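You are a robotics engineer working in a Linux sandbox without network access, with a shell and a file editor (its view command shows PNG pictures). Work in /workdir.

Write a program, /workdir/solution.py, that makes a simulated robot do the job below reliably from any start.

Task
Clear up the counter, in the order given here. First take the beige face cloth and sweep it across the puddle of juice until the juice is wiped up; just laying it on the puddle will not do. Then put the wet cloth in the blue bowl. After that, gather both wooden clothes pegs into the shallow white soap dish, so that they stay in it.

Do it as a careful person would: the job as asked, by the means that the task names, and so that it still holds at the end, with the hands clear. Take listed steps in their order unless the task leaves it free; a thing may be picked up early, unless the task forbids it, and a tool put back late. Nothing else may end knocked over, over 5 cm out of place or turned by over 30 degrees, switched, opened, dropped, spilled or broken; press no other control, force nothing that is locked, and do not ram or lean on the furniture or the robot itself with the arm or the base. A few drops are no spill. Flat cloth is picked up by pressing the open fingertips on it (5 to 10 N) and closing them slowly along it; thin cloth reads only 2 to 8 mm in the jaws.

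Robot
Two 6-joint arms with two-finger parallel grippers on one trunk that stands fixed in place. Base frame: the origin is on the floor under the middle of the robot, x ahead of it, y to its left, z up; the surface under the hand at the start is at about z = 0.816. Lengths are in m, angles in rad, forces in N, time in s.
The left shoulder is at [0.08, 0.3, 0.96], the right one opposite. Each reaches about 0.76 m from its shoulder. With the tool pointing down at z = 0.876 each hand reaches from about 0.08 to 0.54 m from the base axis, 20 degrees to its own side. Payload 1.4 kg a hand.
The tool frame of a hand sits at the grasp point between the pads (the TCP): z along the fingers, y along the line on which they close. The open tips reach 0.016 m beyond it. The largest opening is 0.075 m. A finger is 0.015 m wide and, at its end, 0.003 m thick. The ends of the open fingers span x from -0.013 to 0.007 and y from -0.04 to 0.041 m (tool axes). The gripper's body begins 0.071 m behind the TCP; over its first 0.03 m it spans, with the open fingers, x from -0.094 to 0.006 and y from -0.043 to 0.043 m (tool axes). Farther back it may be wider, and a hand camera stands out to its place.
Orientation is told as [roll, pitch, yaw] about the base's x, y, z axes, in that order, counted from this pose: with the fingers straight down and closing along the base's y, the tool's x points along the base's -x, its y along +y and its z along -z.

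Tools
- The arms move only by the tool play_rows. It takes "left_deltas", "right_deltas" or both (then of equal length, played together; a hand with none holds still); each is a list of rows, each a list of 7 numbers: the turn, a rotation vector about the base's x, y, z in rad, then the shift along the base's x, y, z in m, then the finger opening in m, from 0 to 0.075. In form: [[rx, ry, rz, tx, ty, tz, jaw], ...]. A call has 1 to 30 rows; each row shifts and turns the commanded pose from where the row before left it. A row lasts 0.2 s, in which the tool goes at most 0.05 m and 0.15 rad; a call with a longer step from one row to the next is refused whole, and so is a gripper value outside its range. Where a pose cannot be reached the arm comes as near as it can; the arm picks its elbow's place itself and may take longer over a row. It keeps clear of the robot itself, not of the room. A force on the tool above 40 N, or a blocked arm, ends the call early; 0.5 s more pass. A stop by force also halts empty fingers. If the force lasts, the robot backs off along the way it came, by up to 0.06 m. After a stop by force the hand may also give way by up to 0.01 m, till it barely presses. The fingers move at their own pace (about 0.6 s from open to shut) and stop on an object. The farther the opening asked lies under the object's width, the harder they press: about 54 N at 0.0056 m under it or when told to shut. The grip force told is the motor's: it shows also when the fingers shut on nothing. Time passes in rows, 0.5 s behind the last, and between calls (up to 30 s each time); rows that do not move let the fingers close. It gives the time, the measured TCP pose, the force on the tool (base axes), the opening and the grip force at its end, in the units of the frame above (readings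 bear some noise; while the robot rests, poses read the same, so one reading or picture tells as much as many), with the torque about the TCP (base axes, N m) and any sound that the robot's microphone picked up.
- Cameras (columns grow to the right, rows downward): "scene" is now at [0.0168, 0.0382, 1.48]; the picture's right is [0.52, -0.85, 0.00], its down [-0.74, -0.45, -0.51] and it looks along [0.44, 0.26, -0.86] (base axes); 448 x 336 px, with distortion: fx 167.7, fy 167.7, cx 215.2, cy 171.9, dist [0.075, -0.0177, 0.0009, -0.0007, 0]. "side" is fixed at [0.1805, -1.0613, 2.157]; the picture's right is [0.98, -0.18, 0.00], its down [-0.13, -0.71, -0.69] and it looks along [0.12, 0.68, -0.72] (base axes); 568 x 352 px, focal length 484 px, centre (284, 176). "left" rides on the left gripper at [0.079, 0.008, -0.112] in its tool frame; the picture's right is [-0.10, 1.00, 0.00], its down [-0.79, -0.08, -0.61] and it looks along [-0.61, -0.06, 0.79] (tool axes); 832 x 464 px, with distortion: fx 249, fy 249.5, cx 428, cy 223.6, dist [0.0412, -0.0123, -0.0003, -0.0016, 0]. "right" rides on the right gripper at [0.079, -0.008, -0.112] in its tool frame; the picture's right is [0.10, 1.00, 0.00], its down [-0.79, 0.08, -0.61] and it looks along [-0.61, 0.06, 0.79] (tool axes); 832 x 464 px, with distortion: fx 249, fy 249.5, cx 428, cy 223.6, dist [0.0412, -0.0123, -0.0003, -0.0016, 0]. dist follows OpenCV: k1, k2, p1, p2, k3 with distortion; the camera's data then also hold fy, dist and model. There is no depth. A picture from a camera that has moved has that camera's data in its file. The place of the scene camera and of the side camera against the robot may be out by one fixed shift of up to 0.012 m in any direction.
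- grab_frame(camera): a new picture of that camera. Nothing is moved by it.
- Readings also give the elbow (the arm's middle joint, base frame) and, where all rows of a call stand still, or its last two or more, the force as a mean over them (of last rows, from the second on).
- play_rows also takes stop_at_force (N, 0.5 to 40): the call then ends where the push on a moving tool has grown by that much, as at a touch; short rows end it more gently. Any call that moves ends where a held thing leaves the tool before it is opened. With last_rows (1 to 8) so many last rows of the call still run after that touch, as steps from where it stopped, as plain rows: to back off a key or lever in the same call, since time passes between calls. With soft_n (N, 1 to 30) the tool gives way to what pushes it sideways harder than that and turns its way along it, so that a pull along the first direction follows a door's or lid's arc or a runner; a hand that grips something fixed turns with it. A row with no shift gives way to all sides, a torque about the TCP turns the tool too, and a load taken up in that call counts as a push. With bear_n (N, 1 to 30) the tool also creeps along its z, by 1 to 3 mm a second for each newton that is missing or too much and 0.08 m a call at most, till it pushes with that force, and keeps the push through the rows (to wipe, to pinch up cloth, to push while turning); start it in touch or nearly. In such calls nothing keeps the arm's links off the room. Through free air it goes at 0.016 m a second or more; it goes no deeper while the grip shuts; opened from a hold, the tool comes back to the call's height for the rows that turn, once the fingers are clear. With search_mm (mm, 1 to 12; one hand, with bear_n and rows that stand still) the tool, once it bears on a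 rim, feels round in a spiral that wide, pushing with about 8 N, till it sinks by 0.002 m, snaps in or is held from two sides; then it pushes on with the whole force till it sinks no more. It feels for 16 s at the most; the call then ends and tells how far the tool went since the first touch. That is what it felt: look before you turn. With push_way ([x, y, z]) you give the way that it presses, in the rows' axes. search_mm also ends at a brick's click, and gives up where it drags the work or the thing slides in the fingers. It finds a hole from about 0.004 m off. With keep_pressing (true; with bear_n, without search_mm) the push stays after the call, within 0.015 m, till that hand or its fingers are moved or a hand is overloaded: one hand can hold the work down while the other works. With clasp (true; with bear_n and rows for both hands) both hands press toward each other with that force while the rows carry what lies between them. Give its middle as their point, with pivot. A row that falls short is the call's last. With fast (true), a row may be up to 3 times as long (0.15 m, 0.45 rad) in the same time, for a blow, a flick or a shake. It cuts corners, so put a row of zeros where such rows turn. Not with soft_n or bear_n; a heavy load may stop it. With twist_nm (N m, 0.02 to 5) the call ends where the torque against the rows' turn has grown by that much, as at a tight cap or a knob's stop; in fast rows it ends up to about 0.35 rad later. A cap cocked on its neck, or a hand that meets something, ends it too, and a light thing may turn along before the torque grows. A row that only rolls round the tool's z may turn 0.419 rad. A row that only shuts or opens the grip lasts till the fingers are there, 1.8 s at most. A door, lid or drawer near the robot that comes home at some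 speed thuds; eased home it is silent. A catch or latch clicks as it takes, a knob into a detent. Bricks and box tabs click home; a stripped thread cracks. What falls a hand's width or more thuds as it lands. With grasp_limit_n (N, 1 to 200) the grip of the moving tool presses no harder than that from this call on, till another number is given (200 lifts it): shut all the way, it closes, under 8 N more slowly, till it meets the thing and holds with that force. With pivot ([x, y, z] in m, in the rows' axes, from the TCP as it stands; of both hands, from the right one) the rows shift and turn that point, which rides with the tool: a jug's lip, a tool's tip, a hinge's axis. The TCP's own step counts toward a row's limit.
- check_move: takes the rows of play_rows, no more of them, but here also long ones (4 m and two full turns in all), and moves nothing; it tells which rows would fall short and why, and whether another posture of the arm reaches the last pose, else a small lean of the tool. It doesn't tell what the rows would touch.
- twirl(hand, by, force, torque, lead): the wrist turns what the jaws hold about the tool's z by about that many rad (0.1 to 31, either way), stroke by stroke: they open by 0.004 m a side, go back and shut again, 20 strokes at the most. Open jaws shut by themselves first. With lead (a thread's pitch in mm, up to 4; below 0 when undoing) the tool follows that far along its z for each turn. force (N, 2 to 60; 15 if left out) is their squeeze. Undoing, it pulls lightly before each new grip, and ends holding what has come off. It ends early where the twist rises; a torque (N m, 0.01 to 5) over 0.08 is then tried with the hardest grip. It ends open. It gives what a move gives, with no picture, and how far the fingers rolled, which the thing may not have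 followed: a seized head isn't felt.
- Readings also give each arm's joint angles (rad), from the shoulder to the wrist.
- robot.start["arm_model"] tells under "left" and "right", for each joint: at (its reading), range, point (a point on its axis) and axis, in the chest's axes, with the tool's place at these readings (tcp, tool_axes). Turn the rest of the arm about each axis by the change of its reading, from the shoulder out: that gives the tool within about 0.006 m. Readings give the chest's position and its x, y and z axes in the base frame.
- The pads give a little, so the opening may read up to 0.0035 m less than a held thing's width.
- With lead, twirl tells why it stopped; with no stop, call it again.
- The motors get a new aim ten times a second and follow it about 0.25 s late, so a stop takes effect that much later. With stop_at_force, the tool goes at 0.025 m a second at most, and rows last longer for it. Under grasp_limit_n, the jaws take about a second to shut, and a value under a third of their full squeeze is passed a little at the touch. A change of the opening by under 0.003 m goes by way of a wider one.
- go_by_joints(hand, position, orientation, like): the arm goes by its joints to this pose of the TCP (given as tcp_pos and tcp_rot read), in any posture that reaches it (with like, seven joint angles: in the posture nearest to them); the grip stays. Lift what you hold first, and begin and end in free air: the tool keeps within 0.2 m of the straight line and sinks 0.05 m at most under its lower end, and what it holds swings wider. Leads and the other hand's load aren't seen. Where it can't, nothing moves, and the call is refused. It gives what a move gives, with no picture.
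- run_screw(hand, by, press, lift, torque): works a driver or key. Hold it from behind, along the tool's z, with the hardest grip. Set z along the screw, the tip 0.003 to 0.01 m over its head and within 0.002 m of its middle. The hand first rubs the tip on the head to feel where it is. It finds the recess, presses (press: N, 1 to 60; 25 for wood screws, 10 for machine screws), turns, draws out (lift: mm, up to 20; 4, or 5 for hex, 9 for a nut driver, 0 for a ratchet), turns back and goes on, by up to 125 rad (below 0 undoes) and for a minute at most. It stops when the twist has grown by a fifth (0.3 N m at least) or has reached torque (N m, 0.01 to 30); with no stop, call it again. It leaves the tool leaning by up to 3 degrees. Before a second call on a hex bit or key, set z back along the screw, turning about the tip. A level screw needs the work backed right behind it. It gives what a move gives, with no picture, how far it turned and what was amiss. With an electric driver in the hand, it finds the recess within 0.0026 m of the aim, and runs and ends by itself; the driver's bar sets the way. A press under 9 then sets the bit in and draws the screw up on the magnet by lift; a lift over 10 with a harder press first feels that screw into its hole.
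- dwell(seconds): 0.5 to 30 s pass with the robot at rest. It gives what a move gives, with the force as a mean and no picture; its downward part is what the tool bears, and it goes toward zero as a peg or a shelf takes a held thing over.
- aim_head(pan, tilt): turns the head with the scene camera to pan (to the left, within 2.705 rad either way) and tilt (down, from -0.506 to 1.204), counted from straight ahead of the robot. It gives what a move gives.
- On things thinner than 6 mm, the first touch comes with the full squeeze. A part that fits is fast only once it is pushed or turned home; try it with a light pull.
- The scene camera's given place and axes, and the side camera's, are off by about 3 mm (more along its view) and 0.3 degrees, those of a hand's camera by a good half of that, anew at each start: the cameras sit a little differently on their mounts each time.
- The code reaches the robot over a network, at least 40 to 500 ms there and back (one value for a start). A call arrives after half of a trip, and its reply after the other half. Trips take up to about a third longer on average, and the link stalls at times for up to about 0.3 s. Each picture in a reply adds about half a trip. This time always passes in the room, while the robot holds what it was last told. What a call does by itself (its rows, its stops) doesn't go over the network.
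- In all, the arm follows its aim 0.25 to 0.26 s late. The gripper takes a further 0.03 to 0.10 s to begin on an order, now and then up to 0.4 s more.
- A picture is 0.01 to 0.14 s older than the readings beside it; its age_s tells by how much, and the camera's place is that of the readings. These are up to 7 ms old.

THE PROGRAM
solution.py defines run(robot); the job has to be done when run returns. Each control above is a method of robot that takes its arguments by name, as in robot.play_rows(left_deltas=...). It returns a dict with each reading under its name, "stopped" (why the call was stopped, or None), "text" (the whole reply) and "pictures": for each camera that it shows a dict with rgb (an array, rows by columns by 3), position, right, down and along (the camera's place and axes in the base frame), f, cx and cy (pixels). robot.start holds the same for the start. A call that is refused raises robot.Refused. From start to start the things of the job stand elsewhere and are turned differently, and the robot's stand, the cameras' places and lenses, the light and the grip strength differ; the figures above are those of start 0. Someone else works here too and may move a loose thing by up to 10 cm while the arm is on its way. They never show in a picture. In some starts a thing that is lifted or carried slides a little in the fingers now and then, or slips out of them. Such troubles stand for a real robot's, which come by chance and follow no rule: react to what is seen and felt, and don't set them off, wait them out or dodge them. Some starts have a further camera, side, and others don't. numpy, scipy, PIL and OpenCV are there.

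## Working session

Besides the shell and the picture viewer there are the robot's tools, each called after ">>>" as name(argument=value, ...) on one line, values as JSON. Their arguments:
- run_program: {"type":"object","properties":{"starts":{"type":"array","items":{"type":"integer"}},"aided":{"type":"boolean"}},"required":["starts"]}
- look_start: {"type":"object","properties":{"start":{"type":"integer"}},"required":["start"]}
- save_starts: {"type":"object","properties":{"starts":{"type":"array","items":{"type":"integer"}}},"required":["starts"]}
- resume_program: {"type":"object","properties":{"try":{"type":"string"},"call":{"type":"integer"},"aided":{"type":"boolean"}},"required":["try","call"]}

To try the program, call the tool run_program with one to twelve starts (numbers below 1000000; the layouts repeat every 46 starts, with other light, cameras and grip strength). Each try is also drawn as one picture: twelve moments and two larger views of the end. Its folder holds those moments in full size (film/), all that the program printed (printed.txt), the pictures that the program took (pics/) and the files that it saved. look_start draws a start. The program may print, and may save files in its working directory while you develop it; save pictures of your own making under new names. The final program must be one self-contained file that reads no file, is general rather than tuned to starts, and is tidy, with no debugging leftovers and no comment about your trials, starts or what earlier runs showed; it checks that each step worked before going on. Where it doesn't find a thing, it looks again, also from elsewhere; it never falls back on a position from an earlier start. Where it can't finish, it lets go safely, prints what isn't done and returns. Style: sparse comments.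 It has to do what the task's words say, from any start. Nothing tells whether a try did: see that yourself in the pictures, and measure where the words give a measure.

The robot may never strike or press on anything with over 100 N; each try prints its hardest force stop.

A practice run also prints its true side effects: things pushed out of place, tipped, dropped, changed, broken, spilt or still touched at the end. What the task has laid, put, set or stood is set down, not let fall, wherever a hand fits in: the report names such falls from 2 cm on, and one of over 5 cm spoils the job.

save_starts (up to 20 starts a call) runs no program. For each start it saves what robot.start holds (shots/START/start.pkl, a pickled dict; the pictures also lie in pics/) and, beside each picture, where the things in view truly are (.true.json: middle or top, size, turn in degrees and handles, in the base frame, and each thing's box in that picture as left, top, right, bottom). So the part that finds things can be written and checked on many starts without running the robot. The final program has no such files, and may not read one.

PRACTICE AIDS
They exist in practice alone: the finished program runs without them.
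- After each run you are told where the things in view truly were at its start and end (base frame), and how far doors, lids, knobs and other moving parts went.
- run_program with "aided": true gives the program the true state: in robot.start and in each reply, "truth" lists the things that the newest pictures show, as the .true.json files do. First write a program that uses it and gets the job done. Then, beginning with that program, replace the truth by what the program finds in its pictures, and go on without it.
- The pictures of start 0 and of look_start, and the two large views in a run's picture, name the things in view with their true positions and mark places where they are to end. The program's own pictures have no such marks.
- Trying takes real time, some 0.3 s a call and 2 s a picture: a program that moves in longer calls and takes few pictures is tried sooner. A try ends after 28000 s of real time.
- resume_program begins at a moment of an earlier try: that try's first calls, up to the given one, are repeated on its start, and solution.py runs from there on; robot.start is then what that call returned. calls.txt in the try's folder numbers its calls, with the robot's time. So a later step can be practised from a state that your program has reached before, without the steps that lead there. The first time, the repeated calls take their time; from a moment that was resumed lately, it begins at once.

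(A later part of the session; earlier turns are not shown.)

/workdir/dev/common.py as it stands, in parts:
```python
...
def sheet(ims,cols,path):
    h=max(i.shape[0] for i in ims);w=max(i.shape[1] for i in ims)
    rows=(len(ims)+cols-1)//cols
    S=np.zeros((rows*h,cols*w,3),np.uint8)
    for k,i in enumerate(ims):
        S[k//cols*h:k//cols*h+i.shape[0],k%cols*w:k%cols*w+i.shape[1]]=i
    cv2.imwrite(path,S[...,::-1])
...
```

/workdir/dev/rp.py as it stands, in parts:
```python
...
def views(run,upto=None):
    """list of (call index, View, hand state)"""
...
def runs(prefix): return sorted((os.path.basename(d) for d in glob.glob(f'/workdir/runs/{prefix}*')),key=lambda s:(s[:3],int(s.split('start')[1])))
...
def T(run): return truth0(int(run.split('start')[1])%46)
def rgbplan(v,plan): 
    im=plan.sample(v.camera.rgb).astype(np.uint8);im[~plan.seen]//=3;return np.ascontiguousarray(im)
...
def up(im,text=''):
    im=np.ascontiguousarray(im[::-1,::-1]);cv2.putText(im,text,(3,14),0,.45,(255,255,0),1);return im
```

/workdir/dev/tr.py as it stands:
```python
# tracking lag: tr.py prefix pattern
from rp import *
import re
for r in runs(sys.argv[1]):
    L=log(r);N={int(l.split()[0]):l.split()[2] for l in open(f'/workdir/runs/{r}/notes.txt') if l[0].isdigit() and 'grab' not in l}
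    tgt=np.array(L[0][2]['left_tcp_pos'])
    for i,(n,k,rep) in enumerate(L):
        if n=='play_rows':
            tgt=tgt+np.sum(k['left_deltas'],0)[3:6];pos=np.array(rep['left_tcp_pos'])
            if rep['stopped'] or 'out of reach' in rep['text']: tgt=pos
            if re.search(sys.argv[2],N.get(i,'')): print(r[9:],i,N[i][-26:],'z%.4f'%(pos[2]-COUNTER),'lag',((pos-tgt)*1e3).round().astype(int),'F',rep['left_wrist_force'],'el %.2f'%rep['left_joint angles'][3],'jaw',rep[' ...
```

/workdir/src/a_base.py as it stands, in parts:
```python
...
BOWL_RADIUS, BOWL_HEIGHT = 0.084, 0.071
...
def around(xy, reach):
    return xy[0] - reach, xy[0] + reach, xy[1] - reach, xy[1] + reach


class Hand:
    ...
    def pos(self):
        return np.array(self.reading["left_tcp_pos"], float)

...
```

>>> run_program(starts=[46,47,48,51,54,55,56,57,59,60,62,63], aided=true)

```text
start 46: the program ran to its end; ended at 196 s after 91 calls; force stops 0; side effects: none; picture: runs/015_start46/film.png
truly, at the start (base frame, m): face cloth middle [0.715, 0.378, 0.82]; small plastic bowl middle [0.515, 0.008, 0.852], turned 176.0 degrees; clothes peg middle [0.385, 0.293, 0.821], turned -11.0 degrees; soap dish middle [0.381, 0.492, 0.828], turned -101.0 degrees; clothes peg middle [0.361, 0.126, 0.821], turned 22.0 degrees; top towel drawer middle [0.543, 0.294, 0.657], slid to 0.0 (shut 0.0, open 0.4); nail brush middle [0.68, 0.18, 0.833], turned -5.0 degrees; sponge middle [0.68, 0.07, 0.832]
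truly, at the end (base frame, m): face cloth middle [0.507, 0.006, 0.85]; small plastic bowl middle [0.515, 0.008, 0.852], turned 176.0 degrees; clothes peg middle [0.367, 0.496, 0.83], turned 66.0 degrees; soap dish middle [0.381, 0.493, 0.828], turned -101.0 degrees; clothes peg middle [0.39, 0.481, 0.83], turned 65.0 degrees; nail brush middle [0.68, 0.18, 0.833], turned -5.0 degrees; sponge middle [0.68, 0.07, 0.832]
truly, parts that move: top towel drawer slides from 0 (shut) to 400 (open) mm: 0 at the start, 0 to 0 on the way, 0 at the end; shower gel bottle flip lid turns from 0 (shut) to 150 (open) degrees: -0 at the start, -0 to -0 on the way, -0 at the end; second towel drawer slides from 0 (shut) to 400 (open) mm: 0 at the start, 0 to 0 on the way, 0 at the end; conditioner bottle flip lid turns from 0 (shut) to 150 (open) degrees: -0 at the start, -0 to -0 on the way, -0 at the end; cream cleaner flip lid turns from 0 (shut) to 150 (open) degrees: -0 at the start, -0 to -0 on the way, -0 at the end; spray bottle trigger turns from 0 (shut) to 20 (open) degrees: -0 at the start, -0 to -0 on the way, -0 at the end
[call 38] Setback: a peg is not where it was

start 47: the program ran to its end; ended at 399 s after 176 calls; force stops 0; side effects: none; picture: runs/015_start47/film.png
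truly, at the start (base frame, m): face cloth middle [0.715, 0.278, 0.82]; small plastic bowl middle [0.52, 0.0, 0.852], turned -90.0 degrees; clothes peg middle [0.388, 0.258, 0.821], turned -134.0 degrees; soap dish middle [0.496, 0.372, 0.828], turned -92.0 degrees; clothes peg middle [0.388, 0.013, 0.821], turned 23.0 degrees; top towel drawer middle [0.543, 0.194, 0.657], slid to 0.0 (shut 0.0, open 0.4); nail brush middle [0.68, 0.08, 0.833], turned -5.0 degrees; sponge middle [0.68, -0.03, 0.832]; left cupboard door middle [0.359, -0.291, 0.443], turned to 0.0 degrees (shut 0.0, open 95.0)
truly, at the end (base frame, m): face cloth middle [0.509, 0.022, 0.869]; small plastic bowl middle [0.543, 0.002, 0.852], turned -85.0 degrees; clothes peg middle [0.51, 0.368, 0.83], turned -93.0 degrees; soap dish middle [0.497, 0.372, 0.828], turned -93.0 degrees; clothes peg middle [0.481, 0.37, 0.83], turned 81.0 degrees; nail brush middle [0.68, 0.08, 0.833], turned -5.0 degrees; sponge middle [0.68, -0.03, 0.832]; left cupboard door middle [0.359, -0.291, 0.443], turned to 0.0 degrees (shut 0.0, open 95.0); top towel drawer middle [0.543, 0.194, 0.657], slid to 0.0 (shut 0.0, open 0.4)
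truly, parts that move: top towel drawer slides from 0 (shut) to 400 (open) mm: 0 at the start, 0 to 0 on the way, 0 at the end; left cupboard door turns from 0 (shut) to 95 (open) degrees: 0 at the start, 0 to 0 on the way, 0 at the end; shower gel bottle flip lid turns from 0 (shut) to 150 (open) degrees: -0 at the start, -0 to -0 on the way, -0 at the end; conditioner bottle flip lid turns from 0 (shut) to 150 (open) degrees: -0 at the start, -0 to -0 on the way, -0 at the end; cream cleaner flip lid turns from 0 (shut) to 150 (open) degrees: -0 at the start, -0 to -0 on the way, -0 at the end; second towel drawer slides from 0 (shut) to 400 (open) mm: 0 at the start, 0 to 0 on the way, 0 at the end; spray bottle trigger turns from 0 (shut) to 20 (open) degrees: -0 at the start, -0 to -0 on the way, -0 at the end
[call 13] Setback: a move was cut short (stopped in row 7 (left hand): the held thing left the tool; the commanded pose is now the measured one)

start 48: the program ran to its end; ended at 174 s after 72 calls; force stops 0; side effects: none; picture: runs/015_start48/film.png
truly, at the start (base frame, m): face cloth middle [0.765, 0.328, 0.82]; small plastic bowl middle [0.504, -0.018, 0.852], turned -83.0 degrees; clothes peg middle [0.449, 0.296, 0.821], turned -44.0 degrees; soap dish middle [0.551, 0.418, 0.828], turned -33.0 degrees; clothes peg middle [0.42, 0.184, 0.821], turned 62.0 degrees; top towel drawer middle [0.593, 0.244, 0.657], slid to 0.0 (shut 0.0, open 0.4); nail brush middle [0.73, 0.13, 0.833], turned -5.0 degrees; sponge middle [0.73, 0.02, 0.832]; left cupboard door middle [0.409, -0.241, 0.443], turned to 0.0 degrees (shut 0.0, open 95.0)
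truly, at the end (base frame, m): face cloth middle [0.505, -0.022, 0.85]; small plastic bowl middle [0.504, -0.018, 0.852], turned -83.0 degrees; clothes peg middle [0.547, 0.406, 0.83], turned -16.0 degrees; soap dish middle [0.551, 0.418, 0.828], turned -32.0 degrees; clothes peg middle [0.555, 0.433, 0.83], turned -16.0 degrees; nail brush middle [0.73, 0.13, 0.833], turned -5.0 degrees; left cupboard door middle [0.409, -0.241, 0.443], turned to 0.0 degrees (shut 0.0, open 95.0)
truly, parts that move: top towel drawer slides from 0 (shut) to 400 (open) mm: 0 at the start, 0 to 0 on the way, 0 at the end; left cupboard door turns from 0 (shut) to 95 (open) degrees: 0 at the start, 0 to 0 on the way, 0 at the end; shower gel bottle flip lid turns from 0 (shut) to 150 (open) degrees: -0 at the start, -0 to -0 on the way, -0 at the end; conditioner bottle flip lid turns from 0 (shut) to 150 (open) degrees: -0 at the start, -0 to -0 on the way, -0 at the end; cream cleaner flip lid turns from 0 (shut) to 150 (open) degrees: -0 at the start, -0 to -0 on the way, -0 at the end; second towel drawer slides from 0 (shut) to 400 (open) mm: 0 at the start, 0 to 0 on the way, 0 at the end

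start 51: the program ran to its end; ended at 184 s after 81 calls; force stops 0; side effects: none; picture: runs/015_start51/film.png
truly, at the start (base frame, m): face cloth middle [0.715, 0.278, 0.82]; small plastic bowl middle [0.425, -0.043, 0.852], turned 91.0 degrees; clothes peg middle [0.406, 0.226, 0.821], turned 31.0 degrees; soap dish middle [0.469, 0.325, 0.828], turned 9.0 degrees; clothes peg middle [0.424, 0.131, 0.821], turned 5.0 degrees; top towel drawer middle [0.543, 0.194, 0.657], slid to 0.0 (shut 0.0, open 0.4); nail brush middle [0.68, 0.08, 0.833], turned -5.0 degrees; sponge middle [0.68, -0.03, 0.832]; left cupboard door middle [0.359, -0.291, 0.443], turned to 0.0 degrees (shut 0.0, open 95.0)
truly, at the end (base frame, m): face cloth middle [0.419, -0.043, 0.854]; small plastic bowl middle [0.425, -0.043, 0.852], turned 91.0 degrees; clothes peg middle [0.468, 0.318, 0.83], turned 3.0 degrees; soap dish middle [0.468, 0.328, 0.828], turned 8.0 degrees; clothes peg middle [0.466, 0.347, 0.83], turned 3.0 degrees; sponge middle [0.68, -0.03, 0.832]; nail brush middle [0.68, 0.08, 0.833], turned -5.0 degrees; left cupboard door middle [0.359, -0.291, 0.443], turned to 0.0 degrees (shut 0.0, open 95.0)
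truly, parts that move: top towel drawer slides from 0 (shut) to 400 (open) mm: 0 at the start, 0 to 0 on the way, 0 at the end; left cupboard door turns from 0 (shut) to 95 (open) degrees: 0 at the start, 0 to 0 on the way, 0 at the end; shower gel bottle flip lid turns from 0 (shut) to 150 (open) degrees: -0 at the start, -0 to -0 on the way, -0 at the end; conditioner bottle flip lid turns from 0 (shut) to 150 (open) degrees: -0 at the start, -0 to -0 on the way, -0 at the end; second towel drawer slides from 0 (shut) to 400 (open) mm: 0 at the start, 0 to 0 on the way, 0 at the end; cream cleaner flip lid turns from 0 (shut) to 150 (open) degrees: -0 at the start, -0 to -0 on the way, -0 at the end; spray bottle trigger turns from 0 (shut) to 20 (open) degrees: -0 at the start, -0 to -0 on the way, -0 at the end

start 54: the program ran to its end; ended at 177 s after 72 calls; force stops 0; side effects: none; picture: runs/015_start54/film.png
truly, at the start (base frame, m): face cloth middle [0.765, 0.328, 0.82]; small plastic bowl middle [0.495, -0.056, 0.852], turned 1.0 degrees; clothes peg middle [0.425, 0.256, 0.821], turned 104.0 degrees; soap dish middle [0.459, 0.39, 0.828], turned -82.0 degrees; clothes peg middle [0.405, 0.092, 0.821], turned -152.0 degrees; top towel drawer middle [0.593, 0.244, 0.657], slid to 0.0 (shut 0.0, open 0.4); nail brush middle [0.73, 0.13, 0.833], turned -5.0 degrees; sponge middle [0.73, 0.02, 0.832]; left cupboard door middle [0.409, -0.241, 0.443], turned to 0.0 degrees (shut 0.0, open 95.0)
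truly, at the end (base frame, m): face cloth middle [0.494, -0.05, 0.85]; small plastic bowl middle [0.495, -0.056, 0.852], turned 1.0 degrees; clothes peg middle [0.447, 0.399, 0.83], turned -102.0 degrees; soap dish middle [0.458, 0.39, 0.828], turned -82.0 degrees; clothes peg middle [0.471, 0.39, 0.83], turned -101.0 degrees; nail brush middle [0.73, 0.13, 0.833], turned -5.0 degrees; left cupboard door middle [0.409, -0.241, 0.443], turned to 0.0 degrees (shut 0.0, open 95.0)
truly, parts that move: top towel drawer slides from 0 (shut) to 400 (open) mm: 0 at the start, 0 to 0 on the way, 0 at the end; left cupboard door turns from 0 (shut) to 95 (open) degrees: 0 at the start, 0 to 0 on the way, 0 at the end; shower gel bottle flip lid turns from 0 (shut) to 150 (open) degrees: -0 at the start, -0 to -0 on the way, -0 at the end; conditioner bottle flip lid turns from 0 (shut) to 150 (open) degrees: -0 at the start, -0 to -0 on the way, -0 at the end; cream cleaner flip lid turns from 0 (shut) to 150 (open) degrees: -0 at the start, -0 to -0 on the way, -0 at the end; second towel drawer slides from 0 (shut) to 400 (open) mm: 0 at the start, 0 to 0 on the way, 0 at the end; spray bottle trigger turns from 0 (shut) to 20 (open) degrees: -0 at the start, -0 to -0 on the way, -0 at the end

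start 55: the program ran to its end; ended at 187 s after 82 calls; force stops 0; side effects: none; picture: runs/015_start55/film.png
truly, at the start (base frame, m): face cloth middle [0.715, 0.378, 0.82]; small plastic bowl middle [0.468, -0.014, 0.852], turned 165.0 degrees; clothes peg middle [0.478, 0.369, 0.821], turned 9.0 degrees; soap dish middle [0.5, 0.486, 0.828], turned -94.0 degrees; clothes peg middle [0.397, 0.269, 0.821], turned 55.0 degrees; top towel drawer middle [0.543, 0.294, 0.657], slid to 0.0 (shut 0.0, open 0.4); nail brush middle [0.68, 0.18, 0.833], turned -5.0 degrees; sponge middle [0.68, 0.07, 0.832]
truly, at the end (base frame, m): face cloth middle [0.467, -0.017, 0.851]; small plastic bowl middle [0.468, -0.014, 0.852], turned 165.0 degrees; clothes peg middle [0.486, 0.488, 0.83], turned 89.0 degrees; soap dish middle [0.5, 0.486, 0.828], turned -94.0 degrees; clothes peg middle [0.524, 0.483, 0.829], turned 82.0 degrees; nail brush middle [0.68, 0.18, 0.833], turned -5.0 degrees; sponge middle [0.68, 0.07, 0.832]
truly, parts that move: top towel drawer slides from 0 (shut) to 400 (open) mm: 0 at the start, 0 to 0 on the way, 0 at the end; shower gel bottle flip lid turns from 0 (shut) to 150 (open) degrees: -0 at the start, -0 to -0 on the way, -0 at the end; conditioner bottle flip lid turns from 0 (shut) to 150 (open) degrees: -0 at the start, -0 to -0 on the way, -0 at the end; second towel drawer slides from 0 (shut) to 400 (open) mm: 0 at the start, 0 to 0 on the way, 0 at the end; cream cleaner flip lid turns from 0 (shut) to 150 (open) degrees: -0 at the start, -0 to -0 on the way, -0 at the end; spray bottle trigger turns from 0 (shut) to 20 (open) degrees: -0 at the start, -0 to -0 on the way, -0 at the end

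start 56: the program ran to its end; ended at 187 s after 80 calls; force stops 0; side effects: none; picture: runs/015_start56/film.png
truly, at the start (base frame, m): face cloth middle [0.765, 0.328, 0.82]; small plastic bowl middle [0.526, -0.022, 0.852], turned -3.0 degrees; clothes peg middle [0.409, 0.218, 0.821], turned 40.0 degrees; soap dish middle [0.49, 0.403, 0.828], turned 154.0 degrees; clothes peg middle [0.446, 0.127, 0.821], turned -89.0 degrees; top towel drawer middle [0.593, 0.244, 0.657], slid to 0.0 (shut 0.0, open 0.4); nail brush middle [0.73, 0.13, 0.833], turned -5.0 degrees; sponge middle [0.73, 0.02, 0.832]; left cupboard door middle [0.409, -0.241, 0.443], turned to 0.0 degrees (shut 0.0, open 95.0)
truly, at the end (base frame, m): face cloth middle [0.526, -0.01, 0.848]; small plastic bowl middle [0.526, -0.022, 0.852], turned -3.0 degrees; clothes peg middle [0.495, 0.429, 0.83], turned -15.0 degrees; soap dish middle [0.49, 0.407, 0.828], turned 154.0 degrees; clothes peg middle [0.485, 0.401, 0.83], turned -15.0 degrees; nail brush middle [0.73, 0.13, 0.833], turned -5.0 degrees; left cupboard door middle [0.409, -0.241, 0.443], turned to 0.0 degrees (shut 0.0, open 95.0)
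truly, parts that move: top towel drawer slides from 0 (shut) to 400 (open) mm: 0 at the start, 0 to 0 on the way, 0 at the end; left cupboard door turns from 0 (shut) to 95 (open) degrees: 0 at the start, 0 to 0 on the way, 0 at the end; shower gel bottle flip lid turns from 0 (shut) to 150 (open) degrees: -0 at the start, -0 to -0 on the way, -0 at the end; conditioner bottle flip lid turns from 0 (shut) to 150 (open) degrees: -0 at the start, -0 to -0 on the way, -0 at the end; cream cleaner flip lid turns from 0 (shut) to 150 (open) degrees: -0 at the start, -0 to -0 on the way, -0 at the end; second towel drawer slides from 0 (shut) to 400 (open) mm: 0 at the start, 0 to 0 on the way, 0 at the end

start 57: the program ran to its end; ended at 192 s after 88 calls; force stops 0; side effects: none; picture: runs/015_start57/film.png
truly, at the start (base frame, m): face cloth middle [0.765, 0.378, 0.82]; small plastic bowl middle [0.507, 0.03, 0.852], turned 97.0 degrees; clothes peg middle [0.427, 0.313, 0.821], turned 56.0 degrees; soap dish middle [0.528, 0.505, 0.828], turned -96.0 degrees; clothes peg middle [0.511, 0.212, 0.821], turned -176.0 degrees; top towel drawer middle [0.593, 0.294, 0.657], slid to 0.0 (shut 0.0, open 0.4); nail brush middle [0.73, 0.18, 0.833], turned -5.0 degrees; sponge middle [0.73, 0.07, 0.832]
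truly, at the end (base frame, m): face cloth middle [0.498, 0.026, 0.849]; small plastic bowl middle [0.507, 0.03, 0.852], turned 97.0 degrees; clothes peg middle [0.515, 0.503, 0.83], turned 90.0 degrees; soap dish middle [0.528, 0.505, 0.828], turned -96.0 degrees; clothes peg middle [0.541, 0.504, 0.83], turned -97.0 degrees; nail brush middle [0.73, 0.18, 0.833], turned -5.0 degrees; sponge middle [0.73, 0.07, 0.832]
truly, parts that move: top towel drawer slides from 0 (shut) to 400 (open) mm: 0 at the start, 0 to 0 on the way, 0 at the end; shower gel bottle flip lid turns from 0 (shut) to 150 (open) degrees: -0 at the start, -0 to -0 on the way, -0 at the end; conditioner bottle flip lid turns from 0 (shut) to 150 (open) degrees: -0 at the start, -0 to -0 on the way, -0 at the end; cream cleaner flip lid turns from 0 (shut) to 150 (open) degrees: -0 at the start, -0 to -0 on the way, -0 at the end; second towel drawer slides from 0 (shut) to 400 (open) mm: 0 at the start, 0 to 0 on the way, 0 at the end; spray bottle trigger turns from 0 (shut) to 20 (open) degrees: -0 at the start, -0 to -0 on the way, -0 at the end
[call 37] Setback: a peg is not where it was

start 59: the program ran to its end; ended at 444 s after 187 calls; force stops 0; side effects: none; picture: runs/015_start59/film.png
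truly, at the start (base frame, m): face cloth middle [0.765, 0.328, 0.82]; small plastic bowl middle [0.541, -0.021, 0.852], turned 18.0 degrees; clothes peg middle [0.425, 0.325, 0.821], turned -139.0 degrees; soap dish middle [0.426, 0.435, 0.828], turned 88.0 degrees; clothes peg middle [0.411, 0.208, 0.821], turned -54.0 degrees; top towel drawer middle [0.593, 0.244, 0.657], slid to 0.0 (shut 0.0, open 0.4); nail brush middle [0.73, 0.13, 0.833], turned -5.0 degrees; sponge middle [0.73, 0.02, 0.832]; left cupboard door middle [0.409, -0.241, 0.443], turned to 0.0 degrees (shut 0.0, open 95.0)
truly, at the end (base frame, m): face cloth middle [0.514, 0.011, 0.861]; small plastic bowl middle [0.54, -0.018, 0.852], turned 20.0 degrees; clothes peg middle [0.419, 0.426, 0.83], turned -98.0 degrees; soap dish middle [0.429, 0.436, 0.828], turned 87.0 degrees; clothes peg middle [0.445, 0.422, 0.83], turned 80.0 degrees; nail brush middle [0.73, 0.13, 0.833], turned -5.0 degrees; left cupboard door middle [0.409, -0.241, 0.443], turned to 0.0 degrees (shut 0.0, open 95.0)
truly, parts that move: top towel drawer slides from 0 (shut) to 400 (open) mm: 0 at the start, 0 to 0 on the way, 0 at the end; left cupboard door turns from 0 (shut) to 95 (open) degrees: 0 at the start, 0 to 0 on the way, 0 at the end; shower gel bottle flip lid turns from 0 (shut) to 150 (open) degrees: -0 at the start, -0 to -0 on the way, -0 at the end; conditioner bottle flip lid turns from 0 (shut) to 150 (open) degrees: -0 at the start, -0 to -0 on the way, -0 at the end; cream cleaner flip lid turns from 0 (shut) to 150 (open) degrees: -0 at the start, -0 to -0 on the way, -0 at the end; second towel drawer slides from 0 (shut) to 400 (open) mm: 0 at the start, 0 to 0 on the way, 0 at the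 end; spray bottle trigger turns from 0 (shut) to 20 (open) degrees: -0 at the start, -0 to -0 on the way, -0 at the end

start 60: the program ran to its end; ended at 190 s after 75 calls; force stops 0; side effects: none; picture: runs/015_start60/film.png
truly, at the start (base frame, m): face cloth middle [0.765, 0.278, 0.82]; small plastic bowl middle [0.51, -0.093, 0.852], turned -45.0 degrees; clothes peg middle [0.429, 0.173, 0.821], turned -164.0 degrees; soap dish middle [0.446, 0.352, 0.828], turned 3.0 degrees; clothes peg middle [0.42, 0.105, 0.821], turned 87.0 degrees; top towel drawer middle [0.593, 0.194, 0.657], slid to 0.0 (shut 0.0, open 0.4); nail brush middle [0.73, 0.08, 0.833], turned -5.0 degrees; sponge middle [0.73, -0.03, 0.832]; left cupboard door middle [0.409, -0.291, 0.443], turned to 0.0 degrees (shut 0.0, open 95.0)
truly, at the end (base frame, m): face cloth middle [0.511, -0.088, 0.848]; small plastic bowl middle [0.51, -0.093, 0.852], turned -45.0 degrees; clothes peg middle [0.443, 0.339, 0.83], turned -173.0 degrees; soap dish middle [0.446, 0.352, 0.828], turned 3.0 degrees; clothes peg middle [0.444, 0.366, 0.83], turned -173.0 degrees; sponge middle [0.73, -0.03, 0.832]; nail brush middle [0.73, 0.08, 0.833], turned -5.0 degrees; left cupboard door middle [0.409, -0.291, 0.443], turned to 0.0 degrees (shut 0.0, open 95.0)
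truly, parts that move: top towel drawer slides from 0 (shut) to 400 (open) mm: 0 at the start, 0 to 0 on the way, 0 at the end; left cupboard door turns from 0 (shut) to 95 (open) degrees: 0 at the start, 0 to 0 on the way, 0 at the end; shower gel bottle flip lid turns from 0 (shut) to 150 (open) degrees: -0 at the start, -0 to -0 on the way, -0 at the end; conditioner bottle flip lid turns from 0 (shut) to 150 (open) degrees: -0 at the start, -0 to -0 on the way, -0 at the end; cream cleaner flip lid turns from 0 (shut) to 150 (open) degrees: -0 at the start, -0 to -0 on the way, -0 at the end; second towel drawer slides from 0 (shut) to 400 (open) mm: 0 at the start, 0 to 0 on the way, 0 at the end

start 62: the program ran to its end; ended at 198 s after 91 calls; force stops 0; side effects: none; picture: runs/015_start62/film.png
truly, at the start (base frame, m): face cloth middle [0.765, 0.328, 0.82]; small plastic bowl middle [0.512, -0.037, 0.852], turned 57.0 degrees; clothes peg middle [0.39, 0.35, 0.821], turned -99.0 degrees; soap dish middle [0.502, 0.44, 0.828], turned -96.0 degrees; clothes peg middle [0.533, 0.136, 0.821], turned -19.0 degrees; top towel drawer middle [0.593, 0.244, 0.657], slid to 0.0 (shut 0.0, open 0.4); nail brush middle [0.73, 0.13, 0.833], turned -5.0 degrees; sponge middle [0.73, 0.02, 0.832]; left cupboard door middle [0.409, -0.241, 0.443], turned to 0.0 degrees (shut 0.0, open 95.0)
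truly, at the end (base frame, m): face cloth middle [0.504, -0.044, 0.847]; small plastic bowl middle [0.512, -0.037, 0.852], turned 57.0 degrees; clothes peg middle [0.523, 0.432, 0.83], turned -102.0 degrees; soap dish middle [0.502, 0.439, 0.828], turned -96.0 degrees; clothes peg middle [0.489, 0.432, 0.83], turned 70.0 degrees; nail brush middle [0.73, 0.13, 0.833], turned -5.0 degrees; left cupboard door middle [0.409, -0.241, 0.443], turned to 0.0 degrees (shut 0.0, open 95.0)
truly, parts that move: top towel drawer slides from 0 (shut) to 400 (open) mm: 0 at the start, 0 to 0 on the way, 0 at the end; left cupboard door turns from 0 (shut) to 95 (open) degrees: 0 at the start, 0 to 0 on the way, 0 at the end; shower gel bottle flip lid turns from 0 (shut) to 150 (open) degrees: -0 at the start, -0 to -0 on the way, -0 at the end; conditioner bottle flip lid turns from 0 (shut) to 150 (open) degrees: -0 at the start, -0 to -0 on the way, -0 at the end; cream cleaner flip lid turns from 0 (shut) to 150 (open) degrees: -0 at the start, -0 to -0 on the way, -0 at the end; second towel drawer slides from 0 (shut) to 400 (open) mm: 0 at the start, 0 to 0 on the way, 0 at the end; spray bottle trigger turns from 0 (shut) to 20 (open) degrees: -0 at the start, -0 to -0 on the way, -0 at the end
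[call 39] Setback: a peg is not where it was

start 63: the program ran to its end; ended at 195 s after 77 calls; force stops 0; side effects: none; picture: runs/015_start63/film.png
truly, at the start (base frame, m): face cloth middle [0.765, 0.378, 0.82]; small plastic bowl middle [0.527, 0.054, 0.852], turned -180.0 degrees; clothes peg middle [0.401, 0.364, 0.821], turned 109.0 degrees; soap dish middle [0.512, 0.425, 0.828], turned -147.0 degrees; clothes peg middle [0.43, 0.173, 0.821], turned 158.0 degrees; top towel drawer middle [0.593, 0.294, 0.657], slid to 0.0 (shut 0.0, open 0.4); nail brush middle [0.73, 0.18, 0.833], turned -5.0 degrees; sponge middle [0.73, 0.07, 0.832]
truly, at the end (base frame, m): face cloth middle [0.519, 0.036, 0.85]; small plastic bowl middle [0.526, 0.053, 0.852], turned -179.0 degrees; clothes peg middle [0.496, 0.445, 0.829], turned -144.0 degrees; soap dish middle [0.512, 0.425, 0.828], turned -147.0 degrees; clothes peg middle [0.515, 0.423, 0.83], turned -145.0 degrees; nail brush middle [0.73, 0.18, 0.833], turned -5.0 degrees; sponge middle [0.73, 0.07, 0.832]
truly, parts that move: top towel drawer slides from 0 (shut) to 400 (open) mm: 0 at the start, 0 to 0 on the way, 0 at the end; shower gel bottle flip lid turns from 0 (shut) to 150 (open) degrees: -0 at the start, -0 to -0 on the way, -0 at the end; conditioner bottle flip lid turns from 0 (shut) to 150 (open) degrees: -0 at the start, -0 to -0 on the way, -0 at the end; cream cleaner flip lid turns from 0 (shut) to 150 (open) degrees: -0 at the start, -0 to -0 on the way, -0 at the end; second towel drawer slides from 0 (shut) to 400 (open) mm: 0 at the start, 0 to 0 on the way, 0 at the end; spray bottle trigger turns from 0 (shut) to 20 (open) degrees: -0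 at the start, -0 to -0 on the way, -0 at the end
```

```bash
cd /workdir; for r in 47 59; do echo == $r; grep -h '= survey\|!!\|find_juice\|hang' runs/015_start$r/notes.txt | cut -c1-100 | uniq | head -60; done; grep -h "= survey" runs/015*/notes.txt | cut -c1-36 | sort | uniq -c; cd dev; python3 tr.py 015_start47 'pinch|stow' | head -50
cat > bv.py <<'E'
# bowl views
from rp import *
ims=[]
for r in runs(sys.argv[1]):
    L=open(f'/workdir/runs/{r}/notes.txt').read().split('\n');b=np.array(T(r)['small plastic bowl'][0]['centre'][:2])
    who={int(l.split()[0]):l for l in L if 'grab_frame' in l};vs=views(r);prev=''
    for v in vs[1:]:
        w=who[v.call];kind='stow' if 'stow/look' in w else 'survey' if 'survey' in w else ''
        if kind=='stow' and v.pos[2]<1.05 or kind=='survey' and prev=='stow' and v.pos[0]>.35:
            plan=v.plan(BOWL_HEIGHT,around(b,.14),.0012);im=rgbplan(v,plan);ims.append(up(im,f'{r[4:]} {v.call}'));prev=kind
sheet(ims,int(sys.argv[2]),'a.png')
E
python3 bv.py '015_start[45][79]' 8
```

```text
== 47
   # find_juice (921, 0.65)
   # find_juice (1630, 1.0)
   # find_juice (921, 0.65)
   # find_juice (1630, 1.0)
   # find_juice (1087, 0.62)
   = survey in_bowl 0 wiped False dish [0.498, 0.374, 1.536, 0.761] bowl [0.52, -0.002, 0.698] loose
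   !! Setback: a move was cut short (stopped in row 7 (left hand): the held thing left the tool; the
   # find_juice (701, 0.58)
   # find_juice (1633, 1.0)
   # find_juice (701, 0.58)
   # find_juice (1633, 1.0)
   # find_juice (1105, 0.64)
   = survey in_bowl 0 wiped False dish [0.496, 0.374, 1.536, 0.761] bowl [0.52, -0.002, 0.714] loose
   # find_juice (0, 0.61)
   # find_juice (0, 0.85)
   # sideways_hang [0.008, 0.012]
   # find_juice (0, 0.57)
   # find_juice (0, 1.0)
   = survey in_bowl 0.7779 wiped True dish [0.496, 0.374, 1.536, 0.772] bowl [0.52, 0.002, 0.693] lo
   # find_juice (0, 0.67)
   # find_juice (0, 0.71)
   # sideways_hang [0.004, 0.006]
   # find_juice (0, 0.59)
   # find_juice (0, 1.0)
   = survey in_bowl 0.6443 wiped True dish [0.496, 0.374, 1.466, 0.758] bowl [0.518, 0.0, 0.723] loo
   # find_juice (0, 0.49)
   # find_juice (0, 0.56)
   # sideways_hang [-0.011, -0.017]
   # find_juice (0, 0.6)
   # find_juice (0, 1.0)
   = survey in_bowl 0.5649 wiped True dish [0.496, 0.374, 1.466, 0.763] bowl [0.52, 0.0, 0.739] loos
   # find_juice (0, 0.53)
   # find_juice (0, 0.81)
   # sideways_hang [0.002, 0.003]
   # find_juice (0, 0.58)
   # find_juice (0, 1.0)
   = survey in_bowl 0.7917 wiped True dish [0.496, 0.374, 1.536, 0.762] bowl [0.518, 0.0, 0.705] loo
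   # find_juice (0, 0.6)
   # find_juice (0, 1.0)
   = survey in_bowl 0.7822 wiped True dish [0.496, 0.374, 1.466, 0.758] bowl [0.52, 0.0, 0.677] loos
   # find_juice (0, 0.62)
   # find_juice (0, 1.0)
   = survey in_bowl 0.8314 wiped True dish [0.494, 0.374, 1.466, 0.777] bowl [0.544, 0.0, 0.594] loo
== 59
   # find_juice (318, 0.27)
   # find_juice (1692, 1.0)
   # find_juice (318, 0.27)
   # find_juice (1692, 1.0)
   # find_juice (1708, 0.99)
   = survey in_bowl 0 wiped False dish [0.432, 0.43, 1.536, 0.771] bowl [0.55, -0.036, 0.613] loose 
   # find_juice (0, 0.9)
   # sideways_hang [-0.004, -0.006]
   # find_juice (0, 0.39)
   # find_juice (10, 1.0)
   = survey in_bowl 1.0 wiped False dish [0.432, 0.434, 1.536, 0.746] bowl [0.552, -0.038, 0.407] lo
   # find_juice (0, 0.86)
   # sideways_hang [-0.011, -0.016]
   # sideways_hang [-0.011, -0.017]
   # find_juice (5, 0.31)
   # find_juice (10, 1.0)
   = survey in_bowl 1.0 wiped False dish [0.432, 0.434, 1.536, 0.777] bowl [0.552, -0.036, 0.433] lo
   # find_juice (0, 0.12)
   # find_juice (12, 0.83)
   # find_juice (0, 0.04)
   # find_juice (0, 0.64)
   # sideways_hang [0.008, 0.012]
   # find_juice (0, 0.34)
   # find_juice (0, 1.0)
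   = survey in_bowl 0.6523 wiped True dish [0.432, 0.432, 1.536, 0.78] bowl [0.55, -0.032, 0.671] lo
   # find_juice (0, 0.0)
   # find_juice (0, 0.38)
   # sideways_hang [-0.011, -0.017]
   # find_juice (0, 0.34)
   # find_juice (0, 1.0)
   = survey in_bowl 0.9505 wiped True dish [0.432, 0.434, 1.536, 0.764] bowl [0.55, -0.034, 0.452] l
   # find_juice (0, 0.29)
   # find_juice (0, 1.0)
   = survey in_bowl 0.9604 wiped True dish [0.432, 0.432, 1.466, 0.759] bowl [0.55, -0.034, 0.471] l
   # find_juice (0, 0.26)
   # find_juice (0, 1.0)
   = survey in_bowl 0.9611 wiped True dish [0.43, 0.432, 1.466, 0.782] bowl [0.552, -0.034, 0.517] l
     13    = survey in_bowl 0 wiped False di
      1    = survey in_bowl 0.5649 wiped Tru
      1    = survey in_bowl 0.6443 wiped Tru
      1    = survey in_bowl 0.6523 wiped Tru
      1    = survey in_bowl 0.7779 wiped Tru
      1    = survey in_bowl 0.7822 wiped Tru
      1    = survey in_bowl 0.7917 wiped Tru
      1    = survey in_bowl 0.8314 wiped Tru
      1    = survey in_bowl 0.9505 wiped Tru
      1    = survey in_bowl 0.9604 wiped Tru
      1    = survey in_bowl 0.9611 wiped Tru
      2    = survey in_bowl 1.0 wiped False 
     33    = survey in_bowl 1.0 wiped True d
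47 8 counter/travel/follow/play z0.0931 lag [-1  4  1] F [3.9, -0.2, 0.8] el 1.08 jaw 0.0598 0.1
47 10 pinch/move/follow/play z0.0390 lag [-1  4  4] F [-8.3, 0.1, 1.1] el 0.97 jaw 0.0598 0.1
47 11 pinch/settle/shift/play z0.0366 lag [0 5 5] F [-12.1, 1.0, -0.7] el 0.97 jaw 0.0598 0.0
47 12 pinch/press/shift/play z0.0227 lag [ 9  3 21] F [5.0, 0.3, 4.5] el 1.02 jaw 0.0598 0.1
47 13 counter/pinch/set_jaw/play z0.0258 lag [0 0 0] F [10.0, -0.2, 1.7] el 1.03 jaw 0.0117 0.1
47 24 counter/travel/follow/play z0.0976 lag [-2 -2  6] F [2.8, -0.8, 2.9] el 1.10 jaw 0.0601 0.2
47 26 pinch/move/follow/play z0.0349 lag [-6 -2  1] F [-9.2, 0.0, 0.6] el 0.98 jaw 0.0601 0.1
47 27 pinch/settle/shift/play z0.0372 lag [-3 -2  3] F [-15.2, 0.3, 0.9] el 0.91 jaw 0.0601 0.0
47 28 pinch/press/shift/play z0.0274 lag [ 7 -3 24] F [-4.3, -1.1, 5.1] el 0.92 jaw 0.0601 0.1
47 29 counter/pinch/set_jaw/play z0.0271 lag [11 -4 23] F [-4.0, -0.3, 3.1] el 0.93 jaw 0.0088 29.8
47 30 n_counter/pinch/shift/play z0.0298 lag [ 2 -4 -4] F [-3.3, -0.7, -1.8] el 0.90 jaw 0.0087 29.9
47 47 se_cloth/stow/set_jaw/play z0.0636 lag [-3 -1  4] F [-7.1, 4.5, -1.6] el 0.93 jaw 0.0325 0.0
47 48 stow/move/follow/play z0.1587 lag [ -3   0 -11] F [0.5, -0.1, -0.2] el 0.76 jaw 0.0325 0.0
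47 54 in_bowl/travel/follow/play z0.1491 lag [-5  2  2] F [5.8, -2.6, 3.2] el 0.74 jaw 0.0504 0.0
47 55 pinch/move/follow/play z0.0660 lag [-1 -2  9] F [2.2, -1.3, 1.5] el 0.84 jaw 0.0504 0.0
47 56 pinch/settle/shift/play z0.0533 lag [-2 -3  4] F [2.3, -2.1, 1.5] el 0.89 jaw 0.0504 0.0
47 57 pinch/press/shift/play z0.0404 lag [ 5 -8 21] F [6.9, -4.4, 7.9] el 0.95 jaw 0.0502 0.1
47 58 in_bowl/pinch/set_jaw/play z0.0430 lag [  7 -15  24] F [-2.5, 2.4, 5.0] el 0.95 jaw 0.0085 58.2
47 59 h_in_bowl/pinch/shift/play z0.0545 lag [ 1 -7  6] F [-9.0, 4.9, -1.5] el 0.87 jaw 0.0075 53.4
47 71 se_cloth/stow/set_jaw/play z0.0648 lag [-2 -2  5] F [1.7, -0.5, 0.8] el 0.95 jaw 0.0323 0.2
47 72 stow/move/follow/play z0.1589 lag [ -2   1 -11] F [-1.7, 0.8, -1.3] el 0.78 jaw 0.0323 0.0
47 78 in_bowl/travel/follow/play z0.1530 lag [1 2 6] F [6.5, -3.3, 3.3] el 0.70 jaw 0.0504 0.1
47 79 pinch/move/follow/play z0.0641 lag [-1  0  7] F [-9.4, 6.2, 0.0] el 0.85 jaw 0.0504 0.1
47 80 pinch/settle/shift/play z0.0609 lag [ 0  0 10] F [-0.7, 0.1, 0.7] el 0.86 jaw 0.0504 0.1
47 81 pinch/press/shift/play z0.0372 lag [ 7 -4 16] F [-1.9, 0.5, 4.5] el 0.94 jaw 0.0504 0.1
47 82 in_bowl/pinch/set_jaw/play z0.0374 lag [ 7 -7 17] F [-3.8, 1.3, 3.7] el 0.93 jaw 0.0097 57.4
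47 83 h_in_bowl/pinch/shift/play z0.0482 lag [-1 -1 -3] F [-3.9, 2.4, -2.8] el 0.88 jaw 0.0095 56.1
47 95 se_cloth/stow/set_jaw/play z0.0666 lag [5 2 7] F [0.9, -0.6, 1.1] el 0.93 jaw 0.0336 0.0
47 96 stow/move/follow/play z0.1602 lag [  1   0 -10] F [8.1, -5.2, 2.9] el 0.75 jaw 0.0336 0.0
47 102 in_bowl/travel/follow/play z0.1469 lag [-1  4 -1] F [-10.4, 7.7, -3.6] el 0.70 jaw 0.05 0.1
47 103 pinch/move/follow/play z0.0622 lag [1 2 5] F [5.4, -4.3, 2.4] el 0.83 jaw 0.05 0.1
47 104 pinch/settle/shift/play z0.0546 lag [1 4 2] F [-6.9, 5.5, -0.4] el 0.85 jaw 0.05 0.0
47 105 pinch/press/shift/play z0.0371 lag [ 6 -2 14] F [3.1, -2.2, 4.5] el 0.92 jaw 0.05 0.0
47 106 in_bowl/pinch/set_jaw/play z0.0369 lag [ 9 -3 14] F [1.8, -0.1, 4.2] el 0.93 jaw 0.0082 56.0
47 107 h_in_bowl/pinch/shift/play z0.0537 lag [1 1 1] F [-5.6, 3.9, -2.0] el 0.86 jaw 0.0081 55.1
47 126 se_cloth/stow/set_jaw/play z0.0645 lag [2 1 4] F [-4.9, 1.6, 0.1] el 0.96 jaw 0.0324 0.1
47 127 stow/move/follow/play z0.1613 lag [ 1  3 -9] F [0.7, -0.5, -0.6] el 0.79 jaw 0.0324 0.1
```

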